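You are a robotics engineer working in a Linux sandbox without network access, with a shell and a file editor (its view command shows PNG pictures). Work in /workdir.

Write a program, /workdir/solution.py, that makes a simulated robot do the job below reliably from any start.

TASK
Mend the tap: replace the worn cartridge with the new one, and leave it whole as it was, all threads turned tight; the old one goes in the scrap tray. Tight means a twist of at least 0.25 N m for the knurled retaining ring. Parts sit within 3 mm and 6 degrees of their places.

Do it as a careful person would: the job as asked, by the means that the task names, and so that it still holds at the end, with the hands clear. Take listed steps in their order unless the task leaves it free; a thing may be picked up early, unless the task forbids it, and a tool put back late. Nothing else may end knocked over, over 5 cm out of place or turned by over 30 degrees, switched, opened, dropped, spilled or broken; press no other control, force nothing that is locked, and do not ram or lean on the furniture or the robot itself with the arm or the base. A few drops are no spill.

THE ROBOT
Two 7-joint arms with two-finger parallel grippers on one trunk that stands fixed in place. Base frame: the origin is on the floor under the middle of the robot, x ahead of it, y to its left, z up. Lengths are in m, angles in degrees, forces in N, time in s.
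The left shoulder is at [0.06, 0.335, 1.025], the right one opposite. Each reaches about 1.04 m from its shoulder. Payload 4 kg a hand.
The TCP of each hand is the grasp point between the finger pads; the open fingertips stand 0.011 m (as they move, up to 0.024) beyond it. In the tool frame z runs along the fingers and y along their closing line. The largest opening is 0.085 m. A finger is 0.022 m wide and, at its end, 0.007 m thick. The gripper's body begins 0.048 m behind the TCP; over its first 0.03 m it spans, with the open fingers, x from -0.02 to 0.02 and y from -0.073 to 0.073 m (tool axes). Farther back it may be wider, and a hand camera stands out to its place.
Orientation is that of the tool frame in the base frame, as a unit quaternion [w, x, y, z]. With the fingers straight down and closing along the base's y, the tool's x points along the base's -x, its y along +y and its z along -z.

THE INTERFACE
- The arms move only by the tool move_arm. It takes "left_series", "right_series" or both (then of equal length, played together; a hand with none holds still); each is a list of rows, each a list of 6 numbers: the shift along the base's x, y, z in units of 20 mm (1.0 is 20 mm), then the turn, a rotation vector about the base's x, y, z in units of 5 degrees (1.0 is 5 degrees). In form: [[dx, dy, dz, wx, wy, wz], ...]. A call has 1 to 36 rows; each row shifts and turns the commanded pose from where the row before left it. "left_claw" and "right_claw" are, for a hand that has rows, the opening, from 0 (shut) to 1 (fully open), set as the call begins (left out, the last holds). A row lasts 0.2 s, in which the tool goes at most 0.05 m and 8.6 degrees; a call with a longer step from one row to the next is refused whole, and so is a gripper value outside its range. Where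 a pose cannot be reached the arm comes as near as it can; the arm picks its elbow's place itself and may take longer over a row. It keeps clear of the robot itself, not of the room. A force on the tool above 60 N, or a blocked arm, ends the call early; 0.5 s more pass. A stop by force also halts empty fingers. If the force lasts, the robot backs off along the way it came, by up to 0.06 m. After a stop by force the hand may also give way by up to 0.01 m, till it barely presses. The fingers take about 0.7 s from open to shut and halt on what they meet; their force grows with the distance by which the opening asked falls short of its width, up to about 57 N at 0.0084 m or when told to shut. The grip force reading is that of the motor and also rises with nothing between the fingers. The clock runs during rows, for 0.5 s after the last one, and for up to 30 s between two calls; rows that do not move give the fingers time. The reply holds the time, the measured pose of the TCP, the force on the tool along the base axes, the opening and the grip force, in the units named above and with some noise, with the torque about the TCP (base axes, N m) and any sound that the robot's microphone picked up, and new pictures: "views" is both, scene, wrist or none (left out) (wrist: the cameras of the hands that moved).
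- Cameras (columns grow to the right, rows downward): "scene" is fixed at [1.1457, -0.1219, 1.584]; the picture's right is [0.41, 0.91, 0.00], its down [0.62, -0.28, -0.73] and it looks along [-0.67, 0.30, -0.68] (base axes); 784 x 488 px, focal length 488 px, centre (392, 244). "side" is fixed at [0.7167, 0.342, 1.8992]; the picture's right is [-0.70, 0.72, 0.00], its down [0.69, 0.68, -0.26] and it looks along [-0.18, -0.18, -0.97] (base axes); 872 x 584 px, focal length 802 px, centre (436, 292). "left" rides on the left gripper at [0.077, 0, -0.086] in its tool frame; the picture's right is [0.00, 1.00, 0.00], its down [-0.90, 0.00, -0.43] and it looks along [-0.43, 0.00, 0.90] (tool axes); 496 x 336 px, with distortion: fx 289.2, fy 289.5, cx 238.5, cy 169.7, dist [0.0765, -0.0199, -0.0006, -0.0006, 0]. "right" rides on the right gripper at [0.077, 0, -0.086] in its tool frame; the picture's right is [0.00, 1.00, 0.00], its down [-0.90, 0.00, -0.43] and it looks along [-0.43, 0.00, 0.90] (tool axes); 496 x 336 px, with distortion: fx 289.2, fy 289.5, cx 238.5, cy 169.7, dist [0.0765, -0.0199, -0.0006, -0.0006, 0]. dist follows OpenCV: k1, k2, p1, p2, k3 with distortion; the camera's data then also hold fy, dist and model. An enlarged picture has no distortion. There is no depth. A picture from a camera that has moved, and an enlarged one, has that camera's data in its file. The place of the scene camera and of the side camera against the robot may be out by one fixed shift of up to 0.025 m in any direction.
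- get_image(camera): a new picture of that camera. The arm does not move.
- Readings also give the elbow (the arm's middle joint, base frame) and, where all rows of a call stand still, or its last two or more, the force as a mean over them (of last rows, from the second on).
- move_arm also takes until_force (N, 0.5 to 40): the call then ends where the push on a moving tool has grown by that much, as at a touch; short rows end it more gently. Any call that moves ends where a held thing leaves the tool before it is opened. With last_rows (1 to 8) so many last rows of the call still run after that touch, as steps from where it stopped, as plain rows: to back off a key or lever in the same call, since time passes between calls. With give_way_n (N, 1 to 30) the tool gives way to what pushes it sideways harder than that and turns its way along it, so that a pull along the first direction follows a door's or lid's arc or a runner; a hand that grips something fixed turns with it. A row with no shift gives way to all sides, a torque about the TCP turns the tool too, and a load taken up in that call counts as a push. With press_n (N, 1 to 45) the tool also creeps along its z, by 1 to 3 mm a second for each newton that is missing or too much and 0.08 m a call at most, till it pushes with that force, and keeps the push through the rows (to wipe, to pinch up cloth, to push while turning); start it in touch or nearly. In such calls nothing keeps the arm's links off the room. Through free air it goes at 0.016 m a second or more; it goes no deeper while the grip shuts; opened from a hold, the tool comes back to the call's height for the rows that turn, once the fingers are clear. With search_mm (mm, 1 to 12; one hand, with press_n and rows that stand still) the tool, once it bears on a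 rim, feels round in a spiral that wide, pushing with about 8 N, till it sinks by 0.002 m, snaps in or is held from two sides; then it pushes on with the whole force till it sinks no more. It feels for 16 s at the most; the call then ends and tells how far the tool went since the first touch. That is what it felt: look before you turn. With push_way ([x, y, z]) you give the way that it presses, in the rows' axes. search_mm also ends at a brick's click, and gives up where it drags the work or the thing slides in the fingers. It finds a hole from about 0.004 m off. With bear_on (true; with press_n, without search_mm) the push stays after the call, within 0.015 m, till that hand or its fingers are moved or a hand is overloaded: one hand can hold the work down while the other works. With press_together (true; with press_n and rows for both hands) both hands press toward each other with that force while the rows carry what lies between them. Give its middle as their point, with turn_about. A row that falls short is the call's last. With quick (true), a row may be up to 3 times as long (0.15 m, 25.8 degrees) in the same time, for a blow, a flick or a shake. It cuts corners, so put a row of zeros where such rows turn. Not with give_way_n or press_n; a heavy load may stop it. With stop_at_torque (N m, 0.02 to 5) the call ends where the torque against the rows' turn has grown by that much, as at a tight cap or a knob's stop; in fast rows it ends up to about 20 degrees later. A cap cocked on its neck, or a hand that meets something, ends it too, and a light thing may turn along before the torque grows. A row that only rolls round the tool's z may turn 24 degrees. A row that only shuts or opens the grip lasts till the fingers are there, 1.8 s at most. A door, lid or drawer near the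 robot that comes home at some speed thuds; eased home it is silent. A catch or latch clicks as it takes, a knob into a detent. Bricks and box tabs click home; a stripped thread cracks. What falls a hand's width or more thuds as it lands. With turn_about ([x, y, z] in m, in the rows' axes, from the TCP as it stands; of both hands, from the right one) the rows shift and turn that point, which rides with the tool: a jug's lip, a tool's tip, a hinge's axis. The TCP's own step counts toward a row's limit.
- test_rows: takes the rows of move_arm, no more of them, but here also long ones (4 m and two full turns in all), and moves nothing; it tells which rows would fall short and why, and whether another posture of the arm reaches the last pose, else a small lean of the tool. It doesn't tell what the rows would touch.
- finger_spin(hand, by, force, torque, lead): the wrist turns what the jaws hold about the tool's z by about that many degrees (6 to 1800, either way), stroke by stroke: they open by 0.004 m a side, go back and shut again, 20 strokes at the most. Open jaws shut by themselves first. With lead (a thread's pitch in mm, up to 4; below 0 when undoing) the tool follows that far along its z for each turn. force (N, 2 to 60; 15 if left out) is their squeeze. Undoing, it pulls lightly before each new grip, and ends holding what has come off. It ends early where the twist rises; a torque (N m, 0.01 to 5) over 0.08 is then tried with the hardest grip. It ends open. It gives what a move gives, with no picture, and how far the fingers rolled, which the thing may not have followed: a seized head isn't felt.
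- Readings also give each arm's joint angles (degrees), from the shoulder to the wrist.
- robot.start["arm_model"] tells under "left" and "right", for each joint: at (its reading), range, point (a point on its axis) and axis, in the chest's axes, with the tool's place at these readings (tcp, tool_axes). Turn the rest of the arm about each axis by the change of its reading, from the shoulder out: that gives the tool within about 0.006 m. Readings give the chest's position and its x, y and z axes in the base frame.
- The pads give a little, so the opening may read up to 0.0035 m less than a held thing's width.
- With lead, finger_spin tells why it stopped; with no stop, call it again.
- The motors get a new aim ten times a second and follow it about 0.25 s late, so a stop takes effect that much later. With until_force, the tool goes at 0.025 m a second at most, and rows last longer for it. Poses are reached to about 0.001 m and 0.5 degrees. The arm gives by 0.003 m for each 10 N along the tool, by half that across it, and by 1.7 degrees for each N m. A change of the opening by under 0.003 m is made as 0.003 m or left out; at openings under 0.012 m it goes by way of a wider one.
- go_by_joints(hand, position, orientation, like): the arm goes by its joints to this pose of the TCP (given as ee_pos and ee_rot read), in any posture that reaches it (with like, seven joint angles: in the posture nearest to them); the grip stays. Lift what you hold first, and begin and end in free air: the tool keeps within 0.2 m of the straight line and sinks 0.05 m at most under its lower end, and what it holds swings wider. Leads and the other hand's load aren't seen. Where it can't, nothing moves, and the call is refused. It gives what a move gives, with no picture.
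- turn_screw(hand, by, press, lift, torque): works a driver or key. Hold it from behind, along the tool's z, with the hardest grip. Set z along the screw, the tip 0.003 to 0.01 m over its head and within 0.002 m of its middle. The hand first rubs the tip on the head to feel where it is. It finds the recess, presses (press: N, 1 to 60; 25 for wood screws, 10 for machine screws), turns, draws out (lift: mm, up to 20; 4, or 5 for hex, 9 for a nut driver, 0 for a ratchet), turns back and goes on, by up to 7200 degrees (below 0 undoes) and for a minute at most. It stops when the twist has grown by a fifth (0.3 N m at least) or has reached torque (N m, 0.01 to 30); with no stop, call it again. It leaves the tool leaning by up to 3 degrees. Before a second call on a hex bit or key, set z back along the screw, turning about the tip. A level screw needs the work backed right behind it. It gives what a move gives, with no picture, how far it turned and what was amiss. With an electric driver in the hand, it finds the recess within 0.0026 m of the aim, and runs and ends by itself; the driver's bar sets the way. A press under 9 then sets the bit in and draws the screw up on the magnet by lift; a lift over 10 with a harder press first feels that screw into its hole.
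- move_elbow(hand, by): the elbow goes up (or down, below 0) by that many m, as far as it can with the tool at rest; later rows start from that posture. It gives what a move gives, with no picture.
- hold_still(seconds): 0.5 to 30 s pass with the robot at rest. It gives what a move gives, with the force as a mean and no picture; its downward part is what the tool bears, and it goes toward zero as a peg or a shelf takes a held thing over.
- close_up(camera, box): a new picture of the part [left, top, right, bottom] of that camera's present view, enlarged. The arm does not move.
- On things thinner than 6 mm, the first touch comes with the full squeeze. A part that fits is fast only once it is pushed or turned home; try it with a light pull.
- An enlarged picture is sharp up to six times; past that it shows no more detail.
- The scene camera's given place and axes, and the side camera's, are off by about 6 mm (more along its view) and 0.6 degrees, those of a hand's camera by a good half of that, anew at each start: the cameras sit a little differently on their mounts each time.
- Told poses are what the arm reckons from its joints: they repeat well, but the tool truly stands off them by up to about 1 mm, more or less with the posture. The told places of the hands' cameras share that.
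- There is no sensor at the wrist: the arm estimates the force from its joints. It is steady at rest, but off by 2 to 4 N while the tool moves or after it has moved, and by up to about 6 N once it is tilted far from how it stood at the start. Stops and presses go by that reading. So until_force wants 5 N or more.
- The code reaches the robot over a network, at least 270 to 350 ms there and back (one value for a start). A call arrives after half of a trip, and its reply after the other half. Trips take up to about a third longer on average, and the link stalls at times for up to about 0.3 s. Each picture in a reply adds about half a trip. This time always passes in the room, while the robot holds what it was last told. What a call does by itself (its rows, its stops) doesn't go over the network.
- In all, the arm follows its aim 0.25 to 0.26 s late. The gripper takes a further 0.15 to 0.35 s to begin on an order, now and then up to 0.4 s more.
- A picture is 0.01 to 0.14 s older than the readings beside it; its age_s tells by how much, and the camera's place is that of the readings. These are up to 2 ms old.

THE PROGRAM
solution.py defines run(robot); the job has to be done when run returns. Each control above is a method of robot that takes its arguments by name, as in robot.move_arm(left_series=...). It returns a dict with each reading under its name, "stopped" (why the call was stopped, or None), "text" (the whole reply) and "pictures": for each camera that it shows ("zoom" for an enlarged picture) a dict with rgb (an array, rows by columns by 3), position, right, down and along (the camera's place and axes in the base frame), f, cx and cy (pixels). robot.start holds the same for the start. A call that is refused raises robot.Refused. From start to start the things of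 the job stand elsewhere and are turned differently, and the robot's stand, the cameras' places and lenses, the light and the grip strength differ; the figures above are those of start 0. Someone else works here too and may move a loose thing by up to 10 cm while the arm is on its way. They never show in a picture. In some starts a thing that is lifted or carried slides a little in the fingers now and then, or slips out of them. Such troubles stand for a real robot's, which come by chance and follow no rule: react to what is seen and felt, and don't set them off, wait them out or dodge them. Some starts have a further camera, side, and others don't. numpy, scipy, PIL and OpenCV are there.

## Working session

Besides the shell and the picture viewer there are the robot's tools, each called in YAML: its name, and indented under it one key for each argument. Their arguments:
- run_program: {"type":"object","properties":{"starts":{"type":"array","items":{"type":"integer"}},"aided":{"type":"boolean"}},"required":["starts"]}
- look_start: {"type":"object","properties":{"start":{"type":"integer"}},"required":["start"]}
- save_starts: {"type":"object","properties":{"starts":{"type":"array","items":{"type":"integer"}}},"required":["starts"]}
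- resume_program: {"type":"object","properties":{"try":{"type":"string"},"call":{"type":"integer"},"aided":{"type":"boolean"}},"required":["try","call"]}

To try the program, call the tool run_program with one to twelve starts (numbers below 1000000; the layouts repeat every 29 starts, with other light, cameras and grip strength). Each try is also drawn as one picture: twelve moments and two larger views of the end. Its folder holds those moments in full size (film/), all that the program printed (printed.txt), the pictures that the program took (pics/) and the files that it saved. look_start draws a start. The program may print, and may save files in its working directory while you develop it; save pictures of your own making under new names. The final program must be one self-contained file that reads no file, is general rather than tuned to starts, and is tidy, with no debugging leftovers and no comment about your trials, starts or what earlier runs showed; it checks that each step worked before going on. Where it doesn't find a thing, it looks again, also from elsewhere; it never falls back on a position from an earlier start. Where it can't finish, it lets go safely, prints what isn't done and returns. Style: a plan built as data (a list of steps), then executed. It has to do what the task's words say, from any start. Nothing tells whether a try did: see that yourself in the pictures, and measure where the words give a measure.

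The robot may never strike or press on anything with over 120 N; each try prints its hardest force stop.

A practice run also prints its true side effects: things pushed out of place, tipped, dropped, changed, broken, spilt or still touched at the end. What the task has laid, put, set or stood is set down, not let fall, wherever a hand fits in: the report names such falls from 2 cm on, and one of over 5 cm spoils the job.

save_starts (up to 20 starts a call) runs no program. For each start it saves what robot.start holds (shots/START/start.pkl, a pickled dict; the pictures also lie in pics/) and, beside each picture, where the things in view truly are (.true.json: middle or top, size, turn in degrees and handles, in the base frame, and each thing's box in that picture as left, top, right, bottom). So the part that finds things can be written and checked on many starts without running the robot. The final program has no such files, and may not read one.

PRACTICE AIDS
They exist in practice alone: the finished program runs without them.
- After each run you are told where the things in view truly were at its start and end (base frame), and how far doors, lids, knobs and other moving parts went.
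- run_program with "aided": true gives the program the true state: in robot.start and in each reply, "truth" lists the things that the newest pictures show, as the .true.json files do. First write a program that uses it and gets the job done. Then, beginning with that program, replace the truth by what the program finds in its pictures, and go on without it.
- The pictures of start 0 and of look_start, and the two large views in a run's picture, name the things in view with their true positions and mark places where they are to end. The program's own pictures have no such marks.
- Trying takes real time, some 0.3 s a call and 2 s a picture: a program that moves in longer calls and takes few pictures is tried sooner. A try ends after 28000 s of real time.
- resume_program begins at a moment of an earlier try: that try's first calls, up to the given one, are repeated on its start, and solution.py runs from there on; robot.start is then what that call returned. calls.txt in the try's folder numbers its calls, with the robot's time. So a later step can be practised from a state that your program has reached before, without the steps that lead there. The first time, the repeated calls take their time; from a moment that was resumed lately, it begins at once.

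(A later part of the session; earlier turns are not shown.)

run_program:
  starts: [7]
  aided: true

```text
start 7: the program crashed; ended at 52 s after 17 calls; force stops 0; side effects: none; picture: runs/018_start7/film.png
truly, at the start (base frame, m): new cartridge middle [0.466, 0.052, 0.885], turned -52.0 degrees; knurled retaining ring middle [0.612, 0.124, 0.962], turned -135.0 degrees; mixer handle middle [0.626, 0.139, 0.991], turned -135.0 degrees; mixer tap scrap top [0.402, -0.032, 0.854], turned -141.0 degrees; scrap tray middle [0.402, -0.032, 0.864], turned -141.0 degrees; vice jaw middle [0.529, -0.277, 0.931], slid to 0.03 (shut 0.0, open 0.06); vice handle middle [0.471, -0.335, 0.925], turned to 1800.0 degrees (shut 0.0, open 3600.0)
truly, at the end (base frame, m): new cartridge middle [0.466, 0.052, 0.885], turned -52.0 degrees; knurled retaining ring middle [0.612, 0.124, 0.962], turned -135.0 degrees; mixer handle middle [0.626, 0.139, 0.991], turned -135.0 degrees; mixer tap scrap top [0.402, -0.032, 0.854], turned -141.0 degrees; mixer tap middle [0.637, 0.171, 0.912], turned -135.0 degrees; flat pencil middle [0.673, -0.007, 0.853], turned -127.0 degrees; spotlight with spliced lead middle [0.827, 0.119, 0.88], turned -131.0 degrees; scrap tray middle [0.402, -0.032, 0.864], turned -141.0 degrees; 13 amp plug fuse middle [0.735, -0.085, 0.853], turned -115.0 degrees; vice handle middle [0.471, -0.335, 0.925], turned to 1800.0 degrees (shut 0.0, open 3600.0); vice jaw middle [0.529, -0.277, 0.931], slid to 0.03 (shut 0.0, open 0.06)
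truly, parts that move: vice jaw slides from 0 (shut) to 60 (open) mm: 30 at the start, 30 to 30 on the way, 30 at the end; vice handle turns from 0 (shut) to 3600 (open) degrees: 1800 at the start, 1800 to 1800 on the way, 1800 at the end; appliance tester switch turns from 0 (shut) to 24 (open) degrees: -0 at the start, -0 to -0 on the way, -0 at the end; appliance test button slides from 0 (shut) to 4 (open) mm: -0 at the start, -0 to -0 on the way, -0 at the end
Traceback (most recent call last):
  File "solution.py", line 1281, in run
    try: _run(_Spy(robot))
         ~~~~^^^^^^^^^^^^^
  File "solution.py", line 1229, in run
    trouble = attempt(job, action, *details)
  File "solution.py", line 1321, in attempt
    _TAG[0]=action.__name__+(' '+d[0].name if d and isinstance(d[0],Part) else ''); say('STEP',_TAG[0]); r=_at(job,action,*d)
                                                                                                           ~~~^^^^^^^^^^^^^^^
  File "solution.py", line 1213, in attempt
    action(job, *details)
    ~~~~~~^^^^^^^^^^^^^^^
  File "solution.py", line 1045, in measure_tap
    job.ground = Ground(pose, views)
                 ~~~~~~^^^^^^^^^^^^^
  File "solution.py", line 628, in __init__
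    self.border = inside(local, widened(PLATE, 0.035)) & ~inside(local, widened(PLATE, 0.012))
                  ^^^^^^
NameError: name 'inside' is not defined
```

```bash
cd /workdir; ls; ls dev runs; cat dev/mk.sh; wc -l dev/p*.py dev/log*.py; cat dev/p1.py
```

```text
dev
pics
runs
shots
solution.py
start0
dev:
a1.py
a2.py
e1.py
e2.py
e3.py
e4.py
e5.py
e6.py
kin.py
ld.py
lib.py
lib2.py
log.py
log2.py
m.py
mk.sh
p1.py
p2.py
p3.py
p4.py
x1.py

runs:
002_start0
003_start8
004_start8
005_start8
006_start8
007_start8
008_start8
009_start8
010_start8
011_start8
012_start8
013_start8
014_start8
015_start0
015_start2
016_start0
016_start3
016_start7
016_start9
017_start8
018_start7
#!/bin/sh
cd /workdir
if [ "$1" = final ]; then cat dev/p1.py dev/p2.py dev/p3.py dev/p4.py > solution.py
else cat dev/p1.py dev/p2.py dev/p3.py dev/p4.py $1 dev/log.py dev/log2.py > solution.py; fi
python -c "import solution" && python -m pyflakes solution.py 2>/dev/null | head
   99 dev/p1.py
  334 dev/p2.py
  181 dev/p3.py
  627 dev/p4.py
   42 dev/log.py
   43 dev/log2.py
 1326 total
"""Mend the tap: strip it, scrap the worn cartridge, fit the new one and build it up again.

The arm nearer to the tap does the work, guided by its hand camera. Things are placed by fitting
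their known outlines to the edges in its pictures, and every fit or set-down is ended by touch.
Lengths are in m, angles in degrees, and poses are 4 x 4 matrices in the base frame.
"""
import functools
import itertools
import re
from dataclasses import dataclass

import cv2
import numpy as np
from scipy.optimize import least_squares
from scipy.spatial.transform import Rotation


class Trouble(Exception):
    """A step did not work; it may be tried again."""


class Slip(Trouble):
    """The held part has left the fingers."""


# ---------------------------------------------------------------- geometry

UP = np.array([0.0, 0.0, 1.0])
FINGERS_DOWN = np.diag([-1.0, 1.0, -1.0])
norm, inverse = np.linalg.norm, np.linalg.inv


def wrap(angle):
    return (angle + 180) % 360 - 180


def heading(angle):
    angle = np.radians(angle)
    return np.stack([np.cos(angle), np.sin(angle), 0 * angle], -1)


def bearing(vector):
    return np.degrees(np.arctan2(vector[..., 1], vector[..., 0]))


def turn(vector):
    return Rotation.from_rotvec(vector, degrees=True).as_matrix()


def turn_between(start, end):
    return Rotation.from_matrix(end @ start.T).as_rotvec(degrees=True)


def frame(position=(0, 0, 0), axes=np.eye(3)):
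    position, axes = np.asarray(position, float), np.asarray(axes, float)
    pose = np.zeros(np.broadcast_shapes(position.shape[:-1], axes.shape[:-2]) + (4, 4))
    pose[..., :3, :3], pose[..., :3, 3], pose[..., 3, 3] = axes, position, 1
    return pose


def upright(position, yaw=0.0):
    return frame(position, turn(yaw * UP))


def nudged(pose, change):
    """The pose, shifted and turned along its own axes by six numbers."""
    return pose @ frame(change[..., :3], turn(change[..., 3:]))


def raised(pose, height):
    return frame(height * UP) @ pose


def spot(pose):
    return pose[:3, 3].copy()


def yaw_of(pose):
    return bearing(pose[:3, 0])


def tilt_of(pose):
    return np.degrees(np.arccos(np.clip(pose[2, 2], -1, 1)))


def apart(pose, other):
    return norm(spot(pose)[:2] - spot(other)[:2])


def carried(pose, points):
    return np.asarray(points) @ np.swapaxes(pose[..., :3, :3], -1, -2) + pose[..., None, :3, 3]


def grid(*ranges):
    return np.stack(np.meshgrid(*ranges, indexing="ij"), -1).reshape(-1, len(ranges)).astype(float)


def span(half, step):
    return np.arange(-round(half / step), round(half / step) + 1) * step
```

```bash
cd /workdir; cat dev/p2.py
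```

```text
# ---------------------------------------------------------------- shapes

class Shape:
    """The edges that a thing shows, in its own frame: z is its axis, the origin is at its foot.

    rims are level circles (radius, height, y of the middle), walls are cylinders (radius, from, to),
    lines are straight edges (start, end, sign), brighter to their left with sign 1, darker with -1,
    either with 0. rods (start, end, radius) only take up room and hide what lies behind them.
    """

    def __init__(self, rims=(), walls=(), lines=(), rods=()):
        self.rims, self.walls, self.lines = rims, walls, lines
        self.rods = list(rods) + [(low * UP, high * UP, radius) for radius, low, high in walls]

    def outline(self, eye, gap=0.002):
        """Points, tangents and signs of the edges that are in sight from eye."""
        rows, lines = [], list(self.lines)
        for radius, height, y in self.rims:
            angles = np.linspace(0, 360, max(12, int(6.3 * radius / gap)), endpoint=False)
            rows.append(np.c_[radius * heading(angles) + [0, y, height], heading(angles + 90), 0 * angles])
        for radius, low, high in self.walls:
            if norm(eye[:2]) > 2 * radius:
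                aside = np.degrees(np.arccos(radius / norm(eye[:2])))
                for foot in radius * heading(bearing(eye) + aside), radius * heading(bearing(eye) - aside):
                    lines.append((foot + low * UP, foot + high * UP, 0))
        for start, end, sign in lines:
            along = np.subtract(end, start)
            count = max(2, int(norm(along) / gap))
            points = start + np.outer(np.arange(0.5, count) / count, along)
            rows.append(np.c_[points, np.tile([*along / norm(along), sign], (count, 1))])
        rows = np.concatenate(rows)
        rows = rows[~self.hides(rows[:, :3], eye)]
        return rows[:, :3], rows[:, 3:6], rows[:, 6]

    def hides(self, points, eye):
        hidden = np.zeros(len(points), bool)
        for start, end, radius in self.rods:
            length = norm(np.subtract(end, start))
            axis = np.subtract(end, start) / length
            offset, ray = points - start, eye - points
            level, rise = offset @ axis, ray @ axis + 1e-9
            enter, leave = np.sort(np.clip([-level / rise, (length - level) / rise], 0, 1), 0)
            offset, ray = offset - np.outer(level, axis), ray - np.outer(rise, axis)
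            nearest = np.clip(-(offset * ray).sum(1) / ((ray * ray).sum(1) + 1e-12), enter, leave)
            hidden |= (leave - enter > 1e-3) & (norm(offset + nearest[:, None] * ray, axis=1) < radius - 3e-4)
        return hidden


def rectangle(box, height, sign):
    left, right, low, high = box
    corners = np.array([[left, low, height], [right, low, height], [right, high, height], [left, high, height]])
    return [(corners[k - 1], corners[k], sign) for k in range(4)]


@dataclass(frozen=True, eq=False)
class Part:
    """A part of the tap. Heights on the tap are those of the part's foot over the bench."""
    name: str
    shape: Shape
    width: float  # between the fingers
    tips: float  # how high over its foot the fingertips take it
    seat: float  # on the tap, when home
    proud: float  # how much higher it may rest when it is only set on
    free: float  # on the tap, where it hangs clear of all that is under it


def cartridge_shape():
    return Shape(rims=[(0.0175, 0.003, 0), (0.0175, 0.007, 0), (0.0175, 0.035, 0), (0.0121, 0.043, 0),
                       (0.0121, 0.048, 0), (0.0121, 0.0522, 0), (0.0034, 0.0705, 0)],
                 walls=[(0.0175, 0, 0.035), (0.0121, 0.035, 0.0522), (0.0046, 0.053, 0.069)])


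HUB = Shape(rims=[(0.0161, 0.034, 0), (0.0201, 0.0299, 0)], walls=[(0.0201, 0, 0.0299)])
LEVER = Shape(rims=[(0.0026, 0.0341, -0.004), (0.0026, 0.0341, 0.004)],
              lines=[((0.021, y, 0.0325), (0.058, y, 0.0325), 0) for y in (-0.0065, 0.0065)]
              + [((0.0605, -0.005, 0.0325), (0.0605, 0.005, 0.0325), 0)],
              rods=[((0.017, 0, 0.024), (0.058, 0, 0.024), 0.0075)])
HANDLE = Part("handle", Shape(HUB.rims + LEVER.rims + [(0.0202, 0.0003, 0)], HUB.walls, LEVER.lines, LEVER.rods),
              0.0392, 0.004, 0.124, 0.004, 0.159)
RING = Part("ring", Shape(rims=[(0.0251, 0.0195, 0), (0.0127, 0.0195, 0), (0.0254, 0, 0)], walls=[(0.0253, 0, 0.018)]),
            0.0495, 0.0025, 0.102, 0.007, 0.159)
WORN = Part("worn cartridge", cartridge_shape(), 0.024, 0.040, 0.078, 0.004, 0.130)
NEW = Part("new cartridge", cartridge_shape(), 0.024, 0.040, 0.078, 0.004, 0.130)
PITCH = 0.0015

# The tap's x axis is its spout; it stands on a dark plate that bears a white label.
PLATE, LABEL, PLATE_TOP = (-0.0855, 0.0855, -0.0553, 0.0855), (-0.0757, 0.0757, 0.0321, 0.0809), 0.012
TAP_RODS = [((0, 0, 0), (0, 0, 0.122), 0.026), ((0.02, 0, 0.075), (0.187, 0, 0.113), 0.014)]
TAP = Shape(lines=rectangle(LABEL, PLATE_TOP, 1) + rectangle(PLATE, 0.0095, -1),
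            rods=TAP_RODS + [((0, 0, 0.1), (0, 0, 0.154), 0.02), ((0.02, 0, 0.151), (0.064, 0, 0.151), 0.01)])
WHOLE_TAP = Shape(rims=[(radius, HANDLE.seat + height, y) for radius, height, y in HUB.rims + LEVER.rims],
                  lines=TAP.lines, rods=TAP.rods)
TRAY, TRAY_FLOOR, TRAY_TOP = (-0.06, 0.06, -0.05, 0.05), 0.004, 0.028


# ---------------------------------------------------------------- pictures

class View:
    """A picture with its camera. mount is the live correction of a hand camera's told pose."""

    def __init__(self, picture, mount=np.zeros(6), tool=None, opening=0.0):
        self.picture, self.mount, self.tool = picture, mount, tool
        self.rgb = picture["rgb"].astype(np.float32)
        self.told = frame(picture["position"], np.column_stack([picture[k] for k in ("right", "down", "along")]))
        self.smooth = cv2.GaussianBlur(np.sqrt(self.rgb + 4) * 16, (0, 0), 0.8)
        self.clear = np.ones(self.rgb.shape[:2], np.float32)
        if tool is not None:
            for side, block in itertools.product((-1, 1), finger_blocks(opening)):
                corners = self.project(carried(tool, grid(*block) * [1, side, 1]))
                cv2.fillConvexPoly(self.clear, cv2.convexHull(corners.round().astype(np.int32)), 0)

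    @property
    def pose(self):
        return nudged(self.told, self.mount)

    def grain(self):
        """The direction of the edge at each pixel, as a vector of twice its angle, short where it is faint."""
        soft = cv2.GaussianBlur(self.smooth, (0, 0), 0.7)
        across, down = (cv2.Sobel(soft, cv2.CV_32F, *order) / 8 for order in ((1, 0), (0, 1)))
        xx, yy, xy = (across * across).mean(2), (down * down).mean(2), (across * down).mean(2)
        return np.dstack([xx - yy, 2 * xy]) * (self.clear / (xx + yy + 12))[..., None]

    def project(self, points):
        pose, lens = self.pose, self.picture
        x, y, depth = np.moveaxis((points - pose[:3, 3]) @ pose[:3, :3], -1, 0)
        x, y = x / np.maximum(depth, 0.005), y / np.maximum(depth, 0.005)
        if lens.get("dist") is not None:
            k1, k2, p1, p2, k3 = lens["dist"]
            r2 = np.minimum(x * x + y * y, 2.0)
            gain = 1 + r2 * (k1 + r2 * (k2 + r2 * k3))
            x, y = (x * gain + 2 * p1 * x * y + p2 * (r2 + 2 * x * x),
                    y * gain + 2 * p2 * x * y + p1 * (r2 + 2 * y * y))
        return np.stack([lens["f"] * x + lens["cx"], lens.get("fy", lens["f"]) * y + lens["cy"]], -1) - 0.5

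    def scale(self, point):
        """Pixels to the metre at a point."""
        return self.picture["f"] / max((point - spot(self.pose)) @ self.pose[:3, 2], 0.02)

    def normals(self, points, tangents):
        """The pixels of edge points and their unit normals, toward the edges' left as seen from above."""
        pixels = self.project(points)
        along = self.project(points + 1e-4 * tangents) - pixels
        return pixels, along[..., ::-1] * [1, -1] / (norm(along, axis=-1, keepdims=True) + 1e-12)

    def from_above(self, centre, half, step):
        """The picture laid onto the level square about centre: its points, colours and where it is known."""
        side = span(half, step)
        points = (centre + grid(side, side, [0])).reshape(len(side), len(side), 3)
        pixels = self.project(points)
        return points, sample(self.rgb, pixels), sample(self.clear, pixels) > 0.99


def fingertips(opening):
    """How far the fingertips stand beyond the TCP."""
    return 0.0243 - 1.85 * opening ** 2


def finger_blocks(opening):
    """The x, y and z ranges, in tool axes, of the boxes that one finger and its knuckle fill."""
    inner = opening / 2
    return [((-0.012, 0.012), (inner, inner + 0.010), (-0.03, fingertips(opening) + 0.001)),
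            ((-0.016, 0.016), (inner + 0.006, inner + 0.02), (-0.04, fingertips(opening) - 0.028)),
            ((-0.020, 0.020), (inner + 0.006, 0.075), (-0.05, -0.03))]


def sample(image, pixels):
    """The image at these pixels; zero outside it."""
    shape = pixels.shape[:-1] + image.shape[2:]
    if not pixels.size:
        return np.zeros(shape, np.float32)
    flat = pixels.reshape(-1, pixels.shape[-2], 2).astype(np.float32)
    return cv2.remap(image, flat, None, cv2.INTER_LINEAR).reshape(shape)


def seen_outline(view, shape, pose, gap=0.002):
    return shape.outline(spot(inverse(pose) @ view.pose), gap)


def find_edges(view, shape, pose, reach):
    """For each outline point in sight: the point, the edge found within reach of it, its normal and weight."""
    points, tangents, signs = seen_outline(view, shape, pose)
    pixels, normals = view.normals(carried(pose, points), tangents @ pose[:3, :3].T)
    reach = max(reach * view.scale(spot(pose)), 2.0)
    steps = span(reach + 1, 0.5)
    probes = pixels[:, None] + steps[:, None] * normals[:, None]
    sideways = normals[:, None, ::-1] * [1, -1]
    profile = sum(sample(view.smooth, probes + k * sideways) for k in (-1, 0, 1)) / 3
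    slope = np.gradient(profile, 0.5, axis=1)
    strength = np.where(signs[:, None] == 0, norm(slope, axis=2) / 1.73, signs[:, None] * slope.mean(2))
    before, middle, after = strength[:, :-2], strength[:, 1:-1], strength[:, 2:]
    peaks = (middle > before) & (middle >= after) & (middle > 1.5)
    worth = peaks * np.sqrt(np.abs(middle)) * np.exp(-(steps[1:-1] / reach) ** 2)
    rows, best = np.arange(len(points)), worth.argmax(1)
    before, middle, after = before[rows, best], middle[rows, best], after[rows, best]
    shift = steps[1:-1][best] + 0.25 * (after - before) / np.maximum(2 * middle - before - after, 1e-6)
    found = worth[rows, best] > 0
    weight = found * np.abs(middle) / (np.abs(middle) + 4)
    keep = sample(view.clear, probes[:, np.abs(steps) <= 2]).min(1) > 0.99
    return points[keep], (pixels + (found * shift)[:, None] * normals)[keep], normals[keep], weight[keep]


def misses(view, pose, edges):
    points, pixels, normals, _ = edges
    return ((view.project(carried(pose, points)) - pixels) * normals).sum(1)


def refine(views, shape, start, play, reaches=(0.003, 0.002, 0.001, 0.001), mount_play=None):
    """Fit a pose to the edges, and give it with the share of the outline that lies on one.

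    play says how far the pose may be out, along and about its own axes. With mount_play the
    correction of the camera's mount is fitted too.
    """
    mount = views[0].mount
    values = np.zeros(6) if mount_play is None else np.r_[np.zeros(6), mount / mount_play]

    def apply(values):
        if mount_play is not None:
            mount[:] = values[6:] * mount_play
        return nudged(start, values[:6] * play)

    def errors(values):
        pose = apply(values)
        gaps = np.concatenate([misses(view, pose, found) for view, found in zip(views, edges)])
        return np.r_[weights * gaps / np.sqrt(1 + np.abs(gaps) / slack + (gaps / slack) ** 2 / 4), values]

    for reach in reaches:
        edges = [find_edges(view, shape, apply(values), reach) for view in views]
        weights = np.concatenate([found[3] for found in edges]) * 2
        slack = max(0.5, reach * views[0].scale(spot(start)) / 2)
        values = least_squares(errors, values, max_nfev=8).x
    pose = apply(values)
    on_edge = np.concatenate([(found[3] > 0) & (np.abs(misses(view, pose, found)) < 0.6 + view.scale(spot(pose)) / 8000)
                              for view, found in zip(views, edges)])
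    return pose, on_edge.sum() / max(len(on_edge), 40)


def best_of(view, shape, poses):
    """Of poses that lie close together, the one whose outline runs best along the edges, with its score."""
    points, tangents, _ = seen_outline(view, shape, poses[len(poses) // 2], 0.003)
    pixels, normals = view.normals(carried(poses, points), tangents @ np.swapaxes(poses[:, :3, :3], 1, 2))
    x, y = np.moveaxis(normals, -1, 0)
    agreement = (sample(view.grain, pixels) * np.stack([x * x - y * y, 2 * x * y], -1)).sum((1, 2))
    scores = agreement / np.maximum(sample(view.clear, pixels).sum(1), 0.8 * len(points))
    return scores.max(), poses[scores.argmax()]


def match_tap(view, centre, half, step=0.003):
    """The score and the pose at which plate and label fit best, on the bench within half of centre."""
    margin = round(0.125 / step)
    points, rgb, known = view.from_above(centre + PLATE_TOP * UP, half + margin * step, step)
    level = cv2.GaussianBlur(np.log(rgb[..., 0] + 10), (0, 0), 0.9)
    slope = np.dstack(np.gradient(level)) * cv2.erode(known.astype(np.float32), np.ones((5, 5)))[..., None]
    slope /= norm(slope, axis=2, keepdims=True) + 0.05
    edges, tangents, signs = Shape(lines=TAP.lines).outline(UP)
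    best = -1.0, upright(centre)
    for yaw in range(0, 360, 5):
        template = np.zeros((2 * margin + 1, 2 * margin + 1, 2), np.float32)
        cells = np.round(edges @ turn(yaw * UP).T / step).astype(int) + margin
        np.add.at(template, (cells[:, 0], cells[:, 1]), (signs[:, None] * tangents @ turn((yaw + 90) * UP).T)[:, :2])
        scores = cv2.matchTemplate(slope, template, cv2.TM_CCORR) / len(edges)
        row, column = np.unravel_index(scores.argmax(), scores.shape)
        if scores.max() > best[0]:
            best = float(scores.max()), upright(points[row + margin, column + margin] - PLATE_TOP * UP, yaw)
    return best


def is_red(rgb):
    return rgb[..., 0] > 1.7 * rgb[..., 1:].max(-1) + 8


def is_blue(rgb):
    return rgb[..., 2] > np.maximum(1.5 * rgb[..., 0], 1.2 * rgb[..., 1]) + 6


def patches(view, colour, centre, half, shorter, longer, step=0.002):
    """Poses of the patches of a colour, level with centre, whose sides lie within the given ranges."""
    points, rgb, known = view.from_above(centre, half, step)
    mask = cv2.morphologyEx((colour(rgb) & known).astype(np.uint8), cv2.MORPH_CLOSE, np.ones((4, 4)))
    mask = cv2.morphologyEx(mask, cv2.MORPH_OPEN, np.ones((5, 5)))
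    found = []
    for contour in cv2.findContours(mask, cv2.RETR_EXTERNAL, cv2.CHAIN_APPROX_SIMPLE)[0]:
        corners = points[0, 0] + step * np.c_[cv2.boxPoints(cv2.minAreaRect(contour))[:, ::-1], np.zeros(4)]
        short, long = sorted([corners[1] - corners[0], corners[2] - corners[1]], key=norm)
        if (shorter[0] < norm(short) < shorter[1] and longer[0] < norm(long) < longer[1]
                and cv2.contourArea(contour) * step ** 2 > 0.55 * norm(short) * norm(long)):
            found.append(upright(corners.mean(0), bearing(long)))
    return sorted(found, key=lambda pose: norm(spot(pose) - centre))


def tray_patches(view, ground, half):
    return [raised(pose, -0.02) for pose in patches(view, is_red, ground + 0.02 * UP, half, (0.088, 0.135), (0.108, 0.16))]


def blue_patches(view, ground, half):
    return [raised(pose, -0.028) for pose in patches(view, is_blue, ground + 0.028 * UP, half, (0.02, 0.05), (0.025, 0.1))]


def colour_fits(view, part, pose):
    """The new cartridge is blue, and no other part is."""
    points = carried(pose, 0.015 * heading(np.arange(0, 360, 15)) + 0.034 * UP)
    pixels = view.project(points)
    pixels = pixels[sample(view.clear, pixels) > 0.99]
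    return len(pixels) > 4 and (is_blue(sample(view.rgb, pixels)).mean() > 0.35) == (part is NEW)


def merit(view, shape, start, play, reaches=(0.002, 0.001, 0.001)):
    """Fit a pose, and rate it by both the place and the direction of the edges."""
    pose, share = refine([view], shape, start, np.array(play), reaches)
    return (share + best_of(view, shape, pose[None])[0]) / 2, pose


def upright_guesses(view, part, centres, shifts):
    """The likeliest poses of a part that stands near one of centres, best first."""
    shape = HUB if part is HANDLE else part.shape
    found = [best_of(view, shape, frame(centre + shifts)) for centre in centres]
    for _, pose in sorted(found, key=lambda guess: -guess[0])[:3]:
        if part is HANDLE:
            pose = best_of(view, LEVER, pose @ frame(axes=turn(np.outer(np.arange(0, 360, 2), UP))))[1]
        yield pose


def held_pose(view, close, part, expected):
    """The pose of a held part, which may have slid down and swung between the pads."""
    pad = view.tool @ frame((fingertips(part.width) - 0.007) * UP)
    slides = grid(span(0.005, 0.001), [0], span(0.007, 0.001) + 0.004, [0], [0], [0])
    guesses = [best_of(view, part.shape, nudged(pad, slides + [0, 0, 0, 0, swing, 0]) @ inverse(pad) @ expected)
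               for swing in span(21, 3)]
    starts = [expected] + [pose for _, pose in sorted(guesses, key=lambda guess: -guess[0])[:3]]
    play = np.array([0.001, 0.001, 0.001, 1.5, 1.5, 1.5])
    fits = [refine([close], part.shape, start, play, (0.0015, 0.001, 0.0005, 0.0005)) for start in starts]
    return max(fits, key=lambda fit: fit[1] - 3 * norm(spot(fit[0]) - spot(expected)))
```

```bash
cd /workdir; cat dev/p3.py
```

```text
# ---------------------------------------------------------------- arms

FULL_OPENING = 0.085
STILL = [0.0] * 6


def attitude(yaw, lean=(0, 0, 0)):
    """Fingers down, turned by yaw and then leant; the camera stands on the side opposite to yaw."""
    return turn(lean) @ turn(yaw * UP) @ FINGERS_DOWN


def leant(yaw, lean):
    """The attitude at a yaw, leant about the closing line so that the fingers point to the camera's side."""
    return attitude(yaw, lean * heading(yaw + 90))


def yaw_and_lean(pose):
    hinge = np.cross(-UP, pose[:3, 2])
    lean = hinge / max(norm(hinge), 1e-9) * np.degrees(np.arctan2(norm(hinge), -pose[2, 2]))
    return bearing(turn(-lean) @ pose[:3, 1]) - 90, lean


class Linkage:
    """An arm's joints, to tell which poses it reaches with its elbow up."""

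    def __init__(self, start, name):
        model, chest = start["arm_model"][name], frame(start["chest position"], np.transpose(start["chest axes"]))
        self.rest, self.limits = np.array(model["at"], float), np.array(model["range"], float)
        self.points = carried(chest, model["point"])
        self.axes = np.array(model["axis"]) @ chest[:3, :3].T
        self.axes /= norm(self.axes, axis=1, keepdims=True)
        self.tool = chest @ frame(model["tcp"], Rotation.from_matrix(np.transpose(model["tool_axes"])).as_matrix())
        _, points, axes = self.chain(np.zeros(7))
        self.shoulder, self.swing, self.roll = points[1], np.sign(axes[0, 2]), np.sign(axes[6, 2])

    def chain(self, angles):
        pose, points, axes = np.eye(4), [], []
        for point, axis, spin in zip(self.points, self.axes, turn(self.axes * (angles - self.rest)[:, None])):
            points.append(pose[:3, :3] @ point + pose[:3, 3])
            axes.append(pose[:3, :3] @ axis)
            pose = pose @ frame(point - spin @ point, spin)
        return pose @ self.tool, np.array(points), np.array(axes)

    def azimuth(self, point):
        return bearing(point - self.shoulder)

    def twist(self, pose):
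        """How far the wrist is turned from its middle, where the camera is on the far side."""
        return wrap(yaw_and_lean(pose)[0] - self.azimuth(spot(pose)) - 180)

    def posture(self, goal):
        """Joint angles for a pose, with the elbow bent and no joint near its stop, or None."""
        low, high = self.limits[:, 0] + 5, self.limits[:, 1] - 5
        angles = np.array([self.swing * self.azimuth(spot(goal)), 30, 0, 60, 0, 90, -self.roll * self.twist(goal)])
        for _ in range(30):
            angles = np.clip(angles, low, high)
            pose, points, axes = self.chain(angles)
            error = np.r_[spot(goal) - spot(pose), 0.3 * np.radians(turn_between(pose[:3, :3], goal[:3, :3]))]
            if norm(error) < 3e-4:
                return angles if angles[3] > 14 else None
            effect = np.r_[np.cross(axes, spot(pose) - points).T, 0.3 * axes.T] * [1, 1, 0, 1, 1, 1, 1]
            change = np.degrees(effect.T @ np.linalg.solve(effect @ effect.T + 1e-4 * np.eye(6), error))
            angles = angles + change * min(1, 20 / np.abs(change).max())
        return None


class Arm:
    """One arm with its gripper and camera. aim is the pose that it was last told to take."""

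    def __init__(self, robot, name):
        self.robot, self.name, self.reply = robot, name, robot.start
        self.linkage = Linkage(robot.start, name)
        self.aim = self.pose
        self.mount = np.zeros(6)
        self.sounds = []

    def reading(self, name):
        return np.array(self.reply[f"{self.name}_{name}"])

    @property
    def pose(self):
        return frame(self.reading("ee_pos"), Rotation.from_quat(np.roll(self.reading("ee_rot"), -1)).as_matrix())

    @property
    def opening(self):
        return float(self.reading("width"))

    def note(self, reply, aim=None):
        """Keep a reply's readings and sounds, and tell why its call was stopped."""
        self.reply = reply
        self.aim = self.pose if aim is None or reply["stopped"] else aim
        for line in reply["text"].splitlines():
            if line.startswith("heard:"):
                self.sounds += re.findall("snap|pop", line)
        if "left the tool" in reply["text"]:
            raise Slip("it slipped out of the fingers")
        return reply["stopped"]

    def play(self, rows, opening=None, **options):
        rows, aim = np.array(rows, float), self.aim
        for row in rows:
            aim = frame(spot(aim) + 0.02 * row[:3], turn(5 * row[3:]) @ aim[:3, :3])
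        options[f"{self.name}_series"] = rows.tolist()
        if opening is not None:
            options[f"{self.name}_claw"] = float(min(opening / FULL_OPENING, 1.0))
        return self.note(self.robot.move_arm(**options), None if "press_n" in options else aim)

    def grip(self, opening):
        self.play([STILL], opening)

    def shift(self, rise=0.0, yaw=0.0, rows=1, **options):
        """Rise and turn from the present aim, and let the tool settle."""
        return self.play([[0, 0, rise / 0.02 / rows, 0, 0, yaw / 5 / rows]] * rows + [STILL], **options)

    def spin(self, **options):
        return self.note(self.robot.finger_spin(hand=self.name, **options))

    def go(self, goal, pace, opening=None, **options):
        """Play the rows to goal, turning the wrist the way its joint allows; tell why they were stopped."""
        start, linkage = self.aim, self.linkage
        (yaw, lean), (_, end_lean) = yaw_and_lean(start), yaw_and_lean(goal)
        twist = -linkage.roll * self.reading("joint angles")[6]
        twist += wrap(linkage.twist(start) - twist)
        swing = linkage.twist(goal) - twist + wrap(linkage.azimuth(spot(goal)) - linkage.azimuth(spot(start)))
        way = spot(goal) - spot(start)
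        count = int(np.ceil(max(1, norm(way) / pace, np.hypot(swing, norm(end_lean - lean)) / 8)))
        axes = [attitude(yaw + swing * t, lean + (end_lean - lean) * t) for t in np.linspace(0, 1, count + 1)]
        rows = [np.r_[way / count / 0.02, turn_between(a, b) / 5] for a, b in zip(axes, axes[1:])] + [STILL]
        for first in range(0, len(rows), 36):
            stopped = self.play(rows[first:first + 36], opening, **options)
            if stopped:
                return stopped
        return None

    def move(self, goal, opening=None, pace=0.03):
        """Go straight to a pose through free air."""
        for _ in range(3):
            stopped = self.go(goal, pace, opening)
            if stopped:
                raise Trouble(f"the arm was stopped: {stopped}")
            if norm(spot(self.pose) - spot(goal)) < 0.002 and norm(turn_between(self.pose[:3, :3], goal[:3, :3])) < 1.2:
                return
            self.aim = self.pose
        if norm(spot(self.pose) - spot(goal)) > 0.004:
            raise Trouble("the arm does not get to its pose")

    def feel_to(self, goal, pace=0.002):
        """Go slowly toward a pose; tell whether something was met on the way."""
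        return bool(self.go(goal, pace, until_force=7))

    def swing_to(self, goal):
        """Go to a pose by the joints, into the posture with the elbow up."""
        angles = self.linkage.posture(goal)
        if angles is None:
            raise Trouble("the pose is out of reach")
        quaternion = np.roll(Rotation.from_matrix(goal[:3, :3]).as_quat(), 1)
        stopped = self.note(self.robot.go_by_joints(hand=self.name, position=spot(goal).tolist(),
                                                    orientation=quaternion.tolist(), like=angles.tolist()))
        if stopped:
            raise Trouble(f"the arm was stopped: {stopped}")

    def rest(self):
        """Stand the hand high at its own side, with the camera toward the work."""
        side = np.sign(self.linkage.shoulder[1])
        self.swing_to(frame([0.30, 0.50 * side, 1.24], leant(-55 * side, -20)))

    def view(self, picture):
        return View(picture, self.mount, self.pose, self.opening)

    def look(self):
        return self.view(self.robot.get_image(camera=self.name)["pictures"][self.name])

    def enlarge(self, view, point, half):
        """An enlarged picture of what lies within half of a point in the present view."""
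        size = np.array(view.rgb.shape[1::-1])
        reach = np.clip(half * view.scale(point) * size / size[1], size / 12, size / 2)
        middle = np.clip(view.project(point), reach, size - reach)
        box = np.r_[middle - reach, middle + reach].astype(int).tolist()
        return self.view(self.robot.close_up(camera=self.name, box=box)["pictures"]["zoom"])
```

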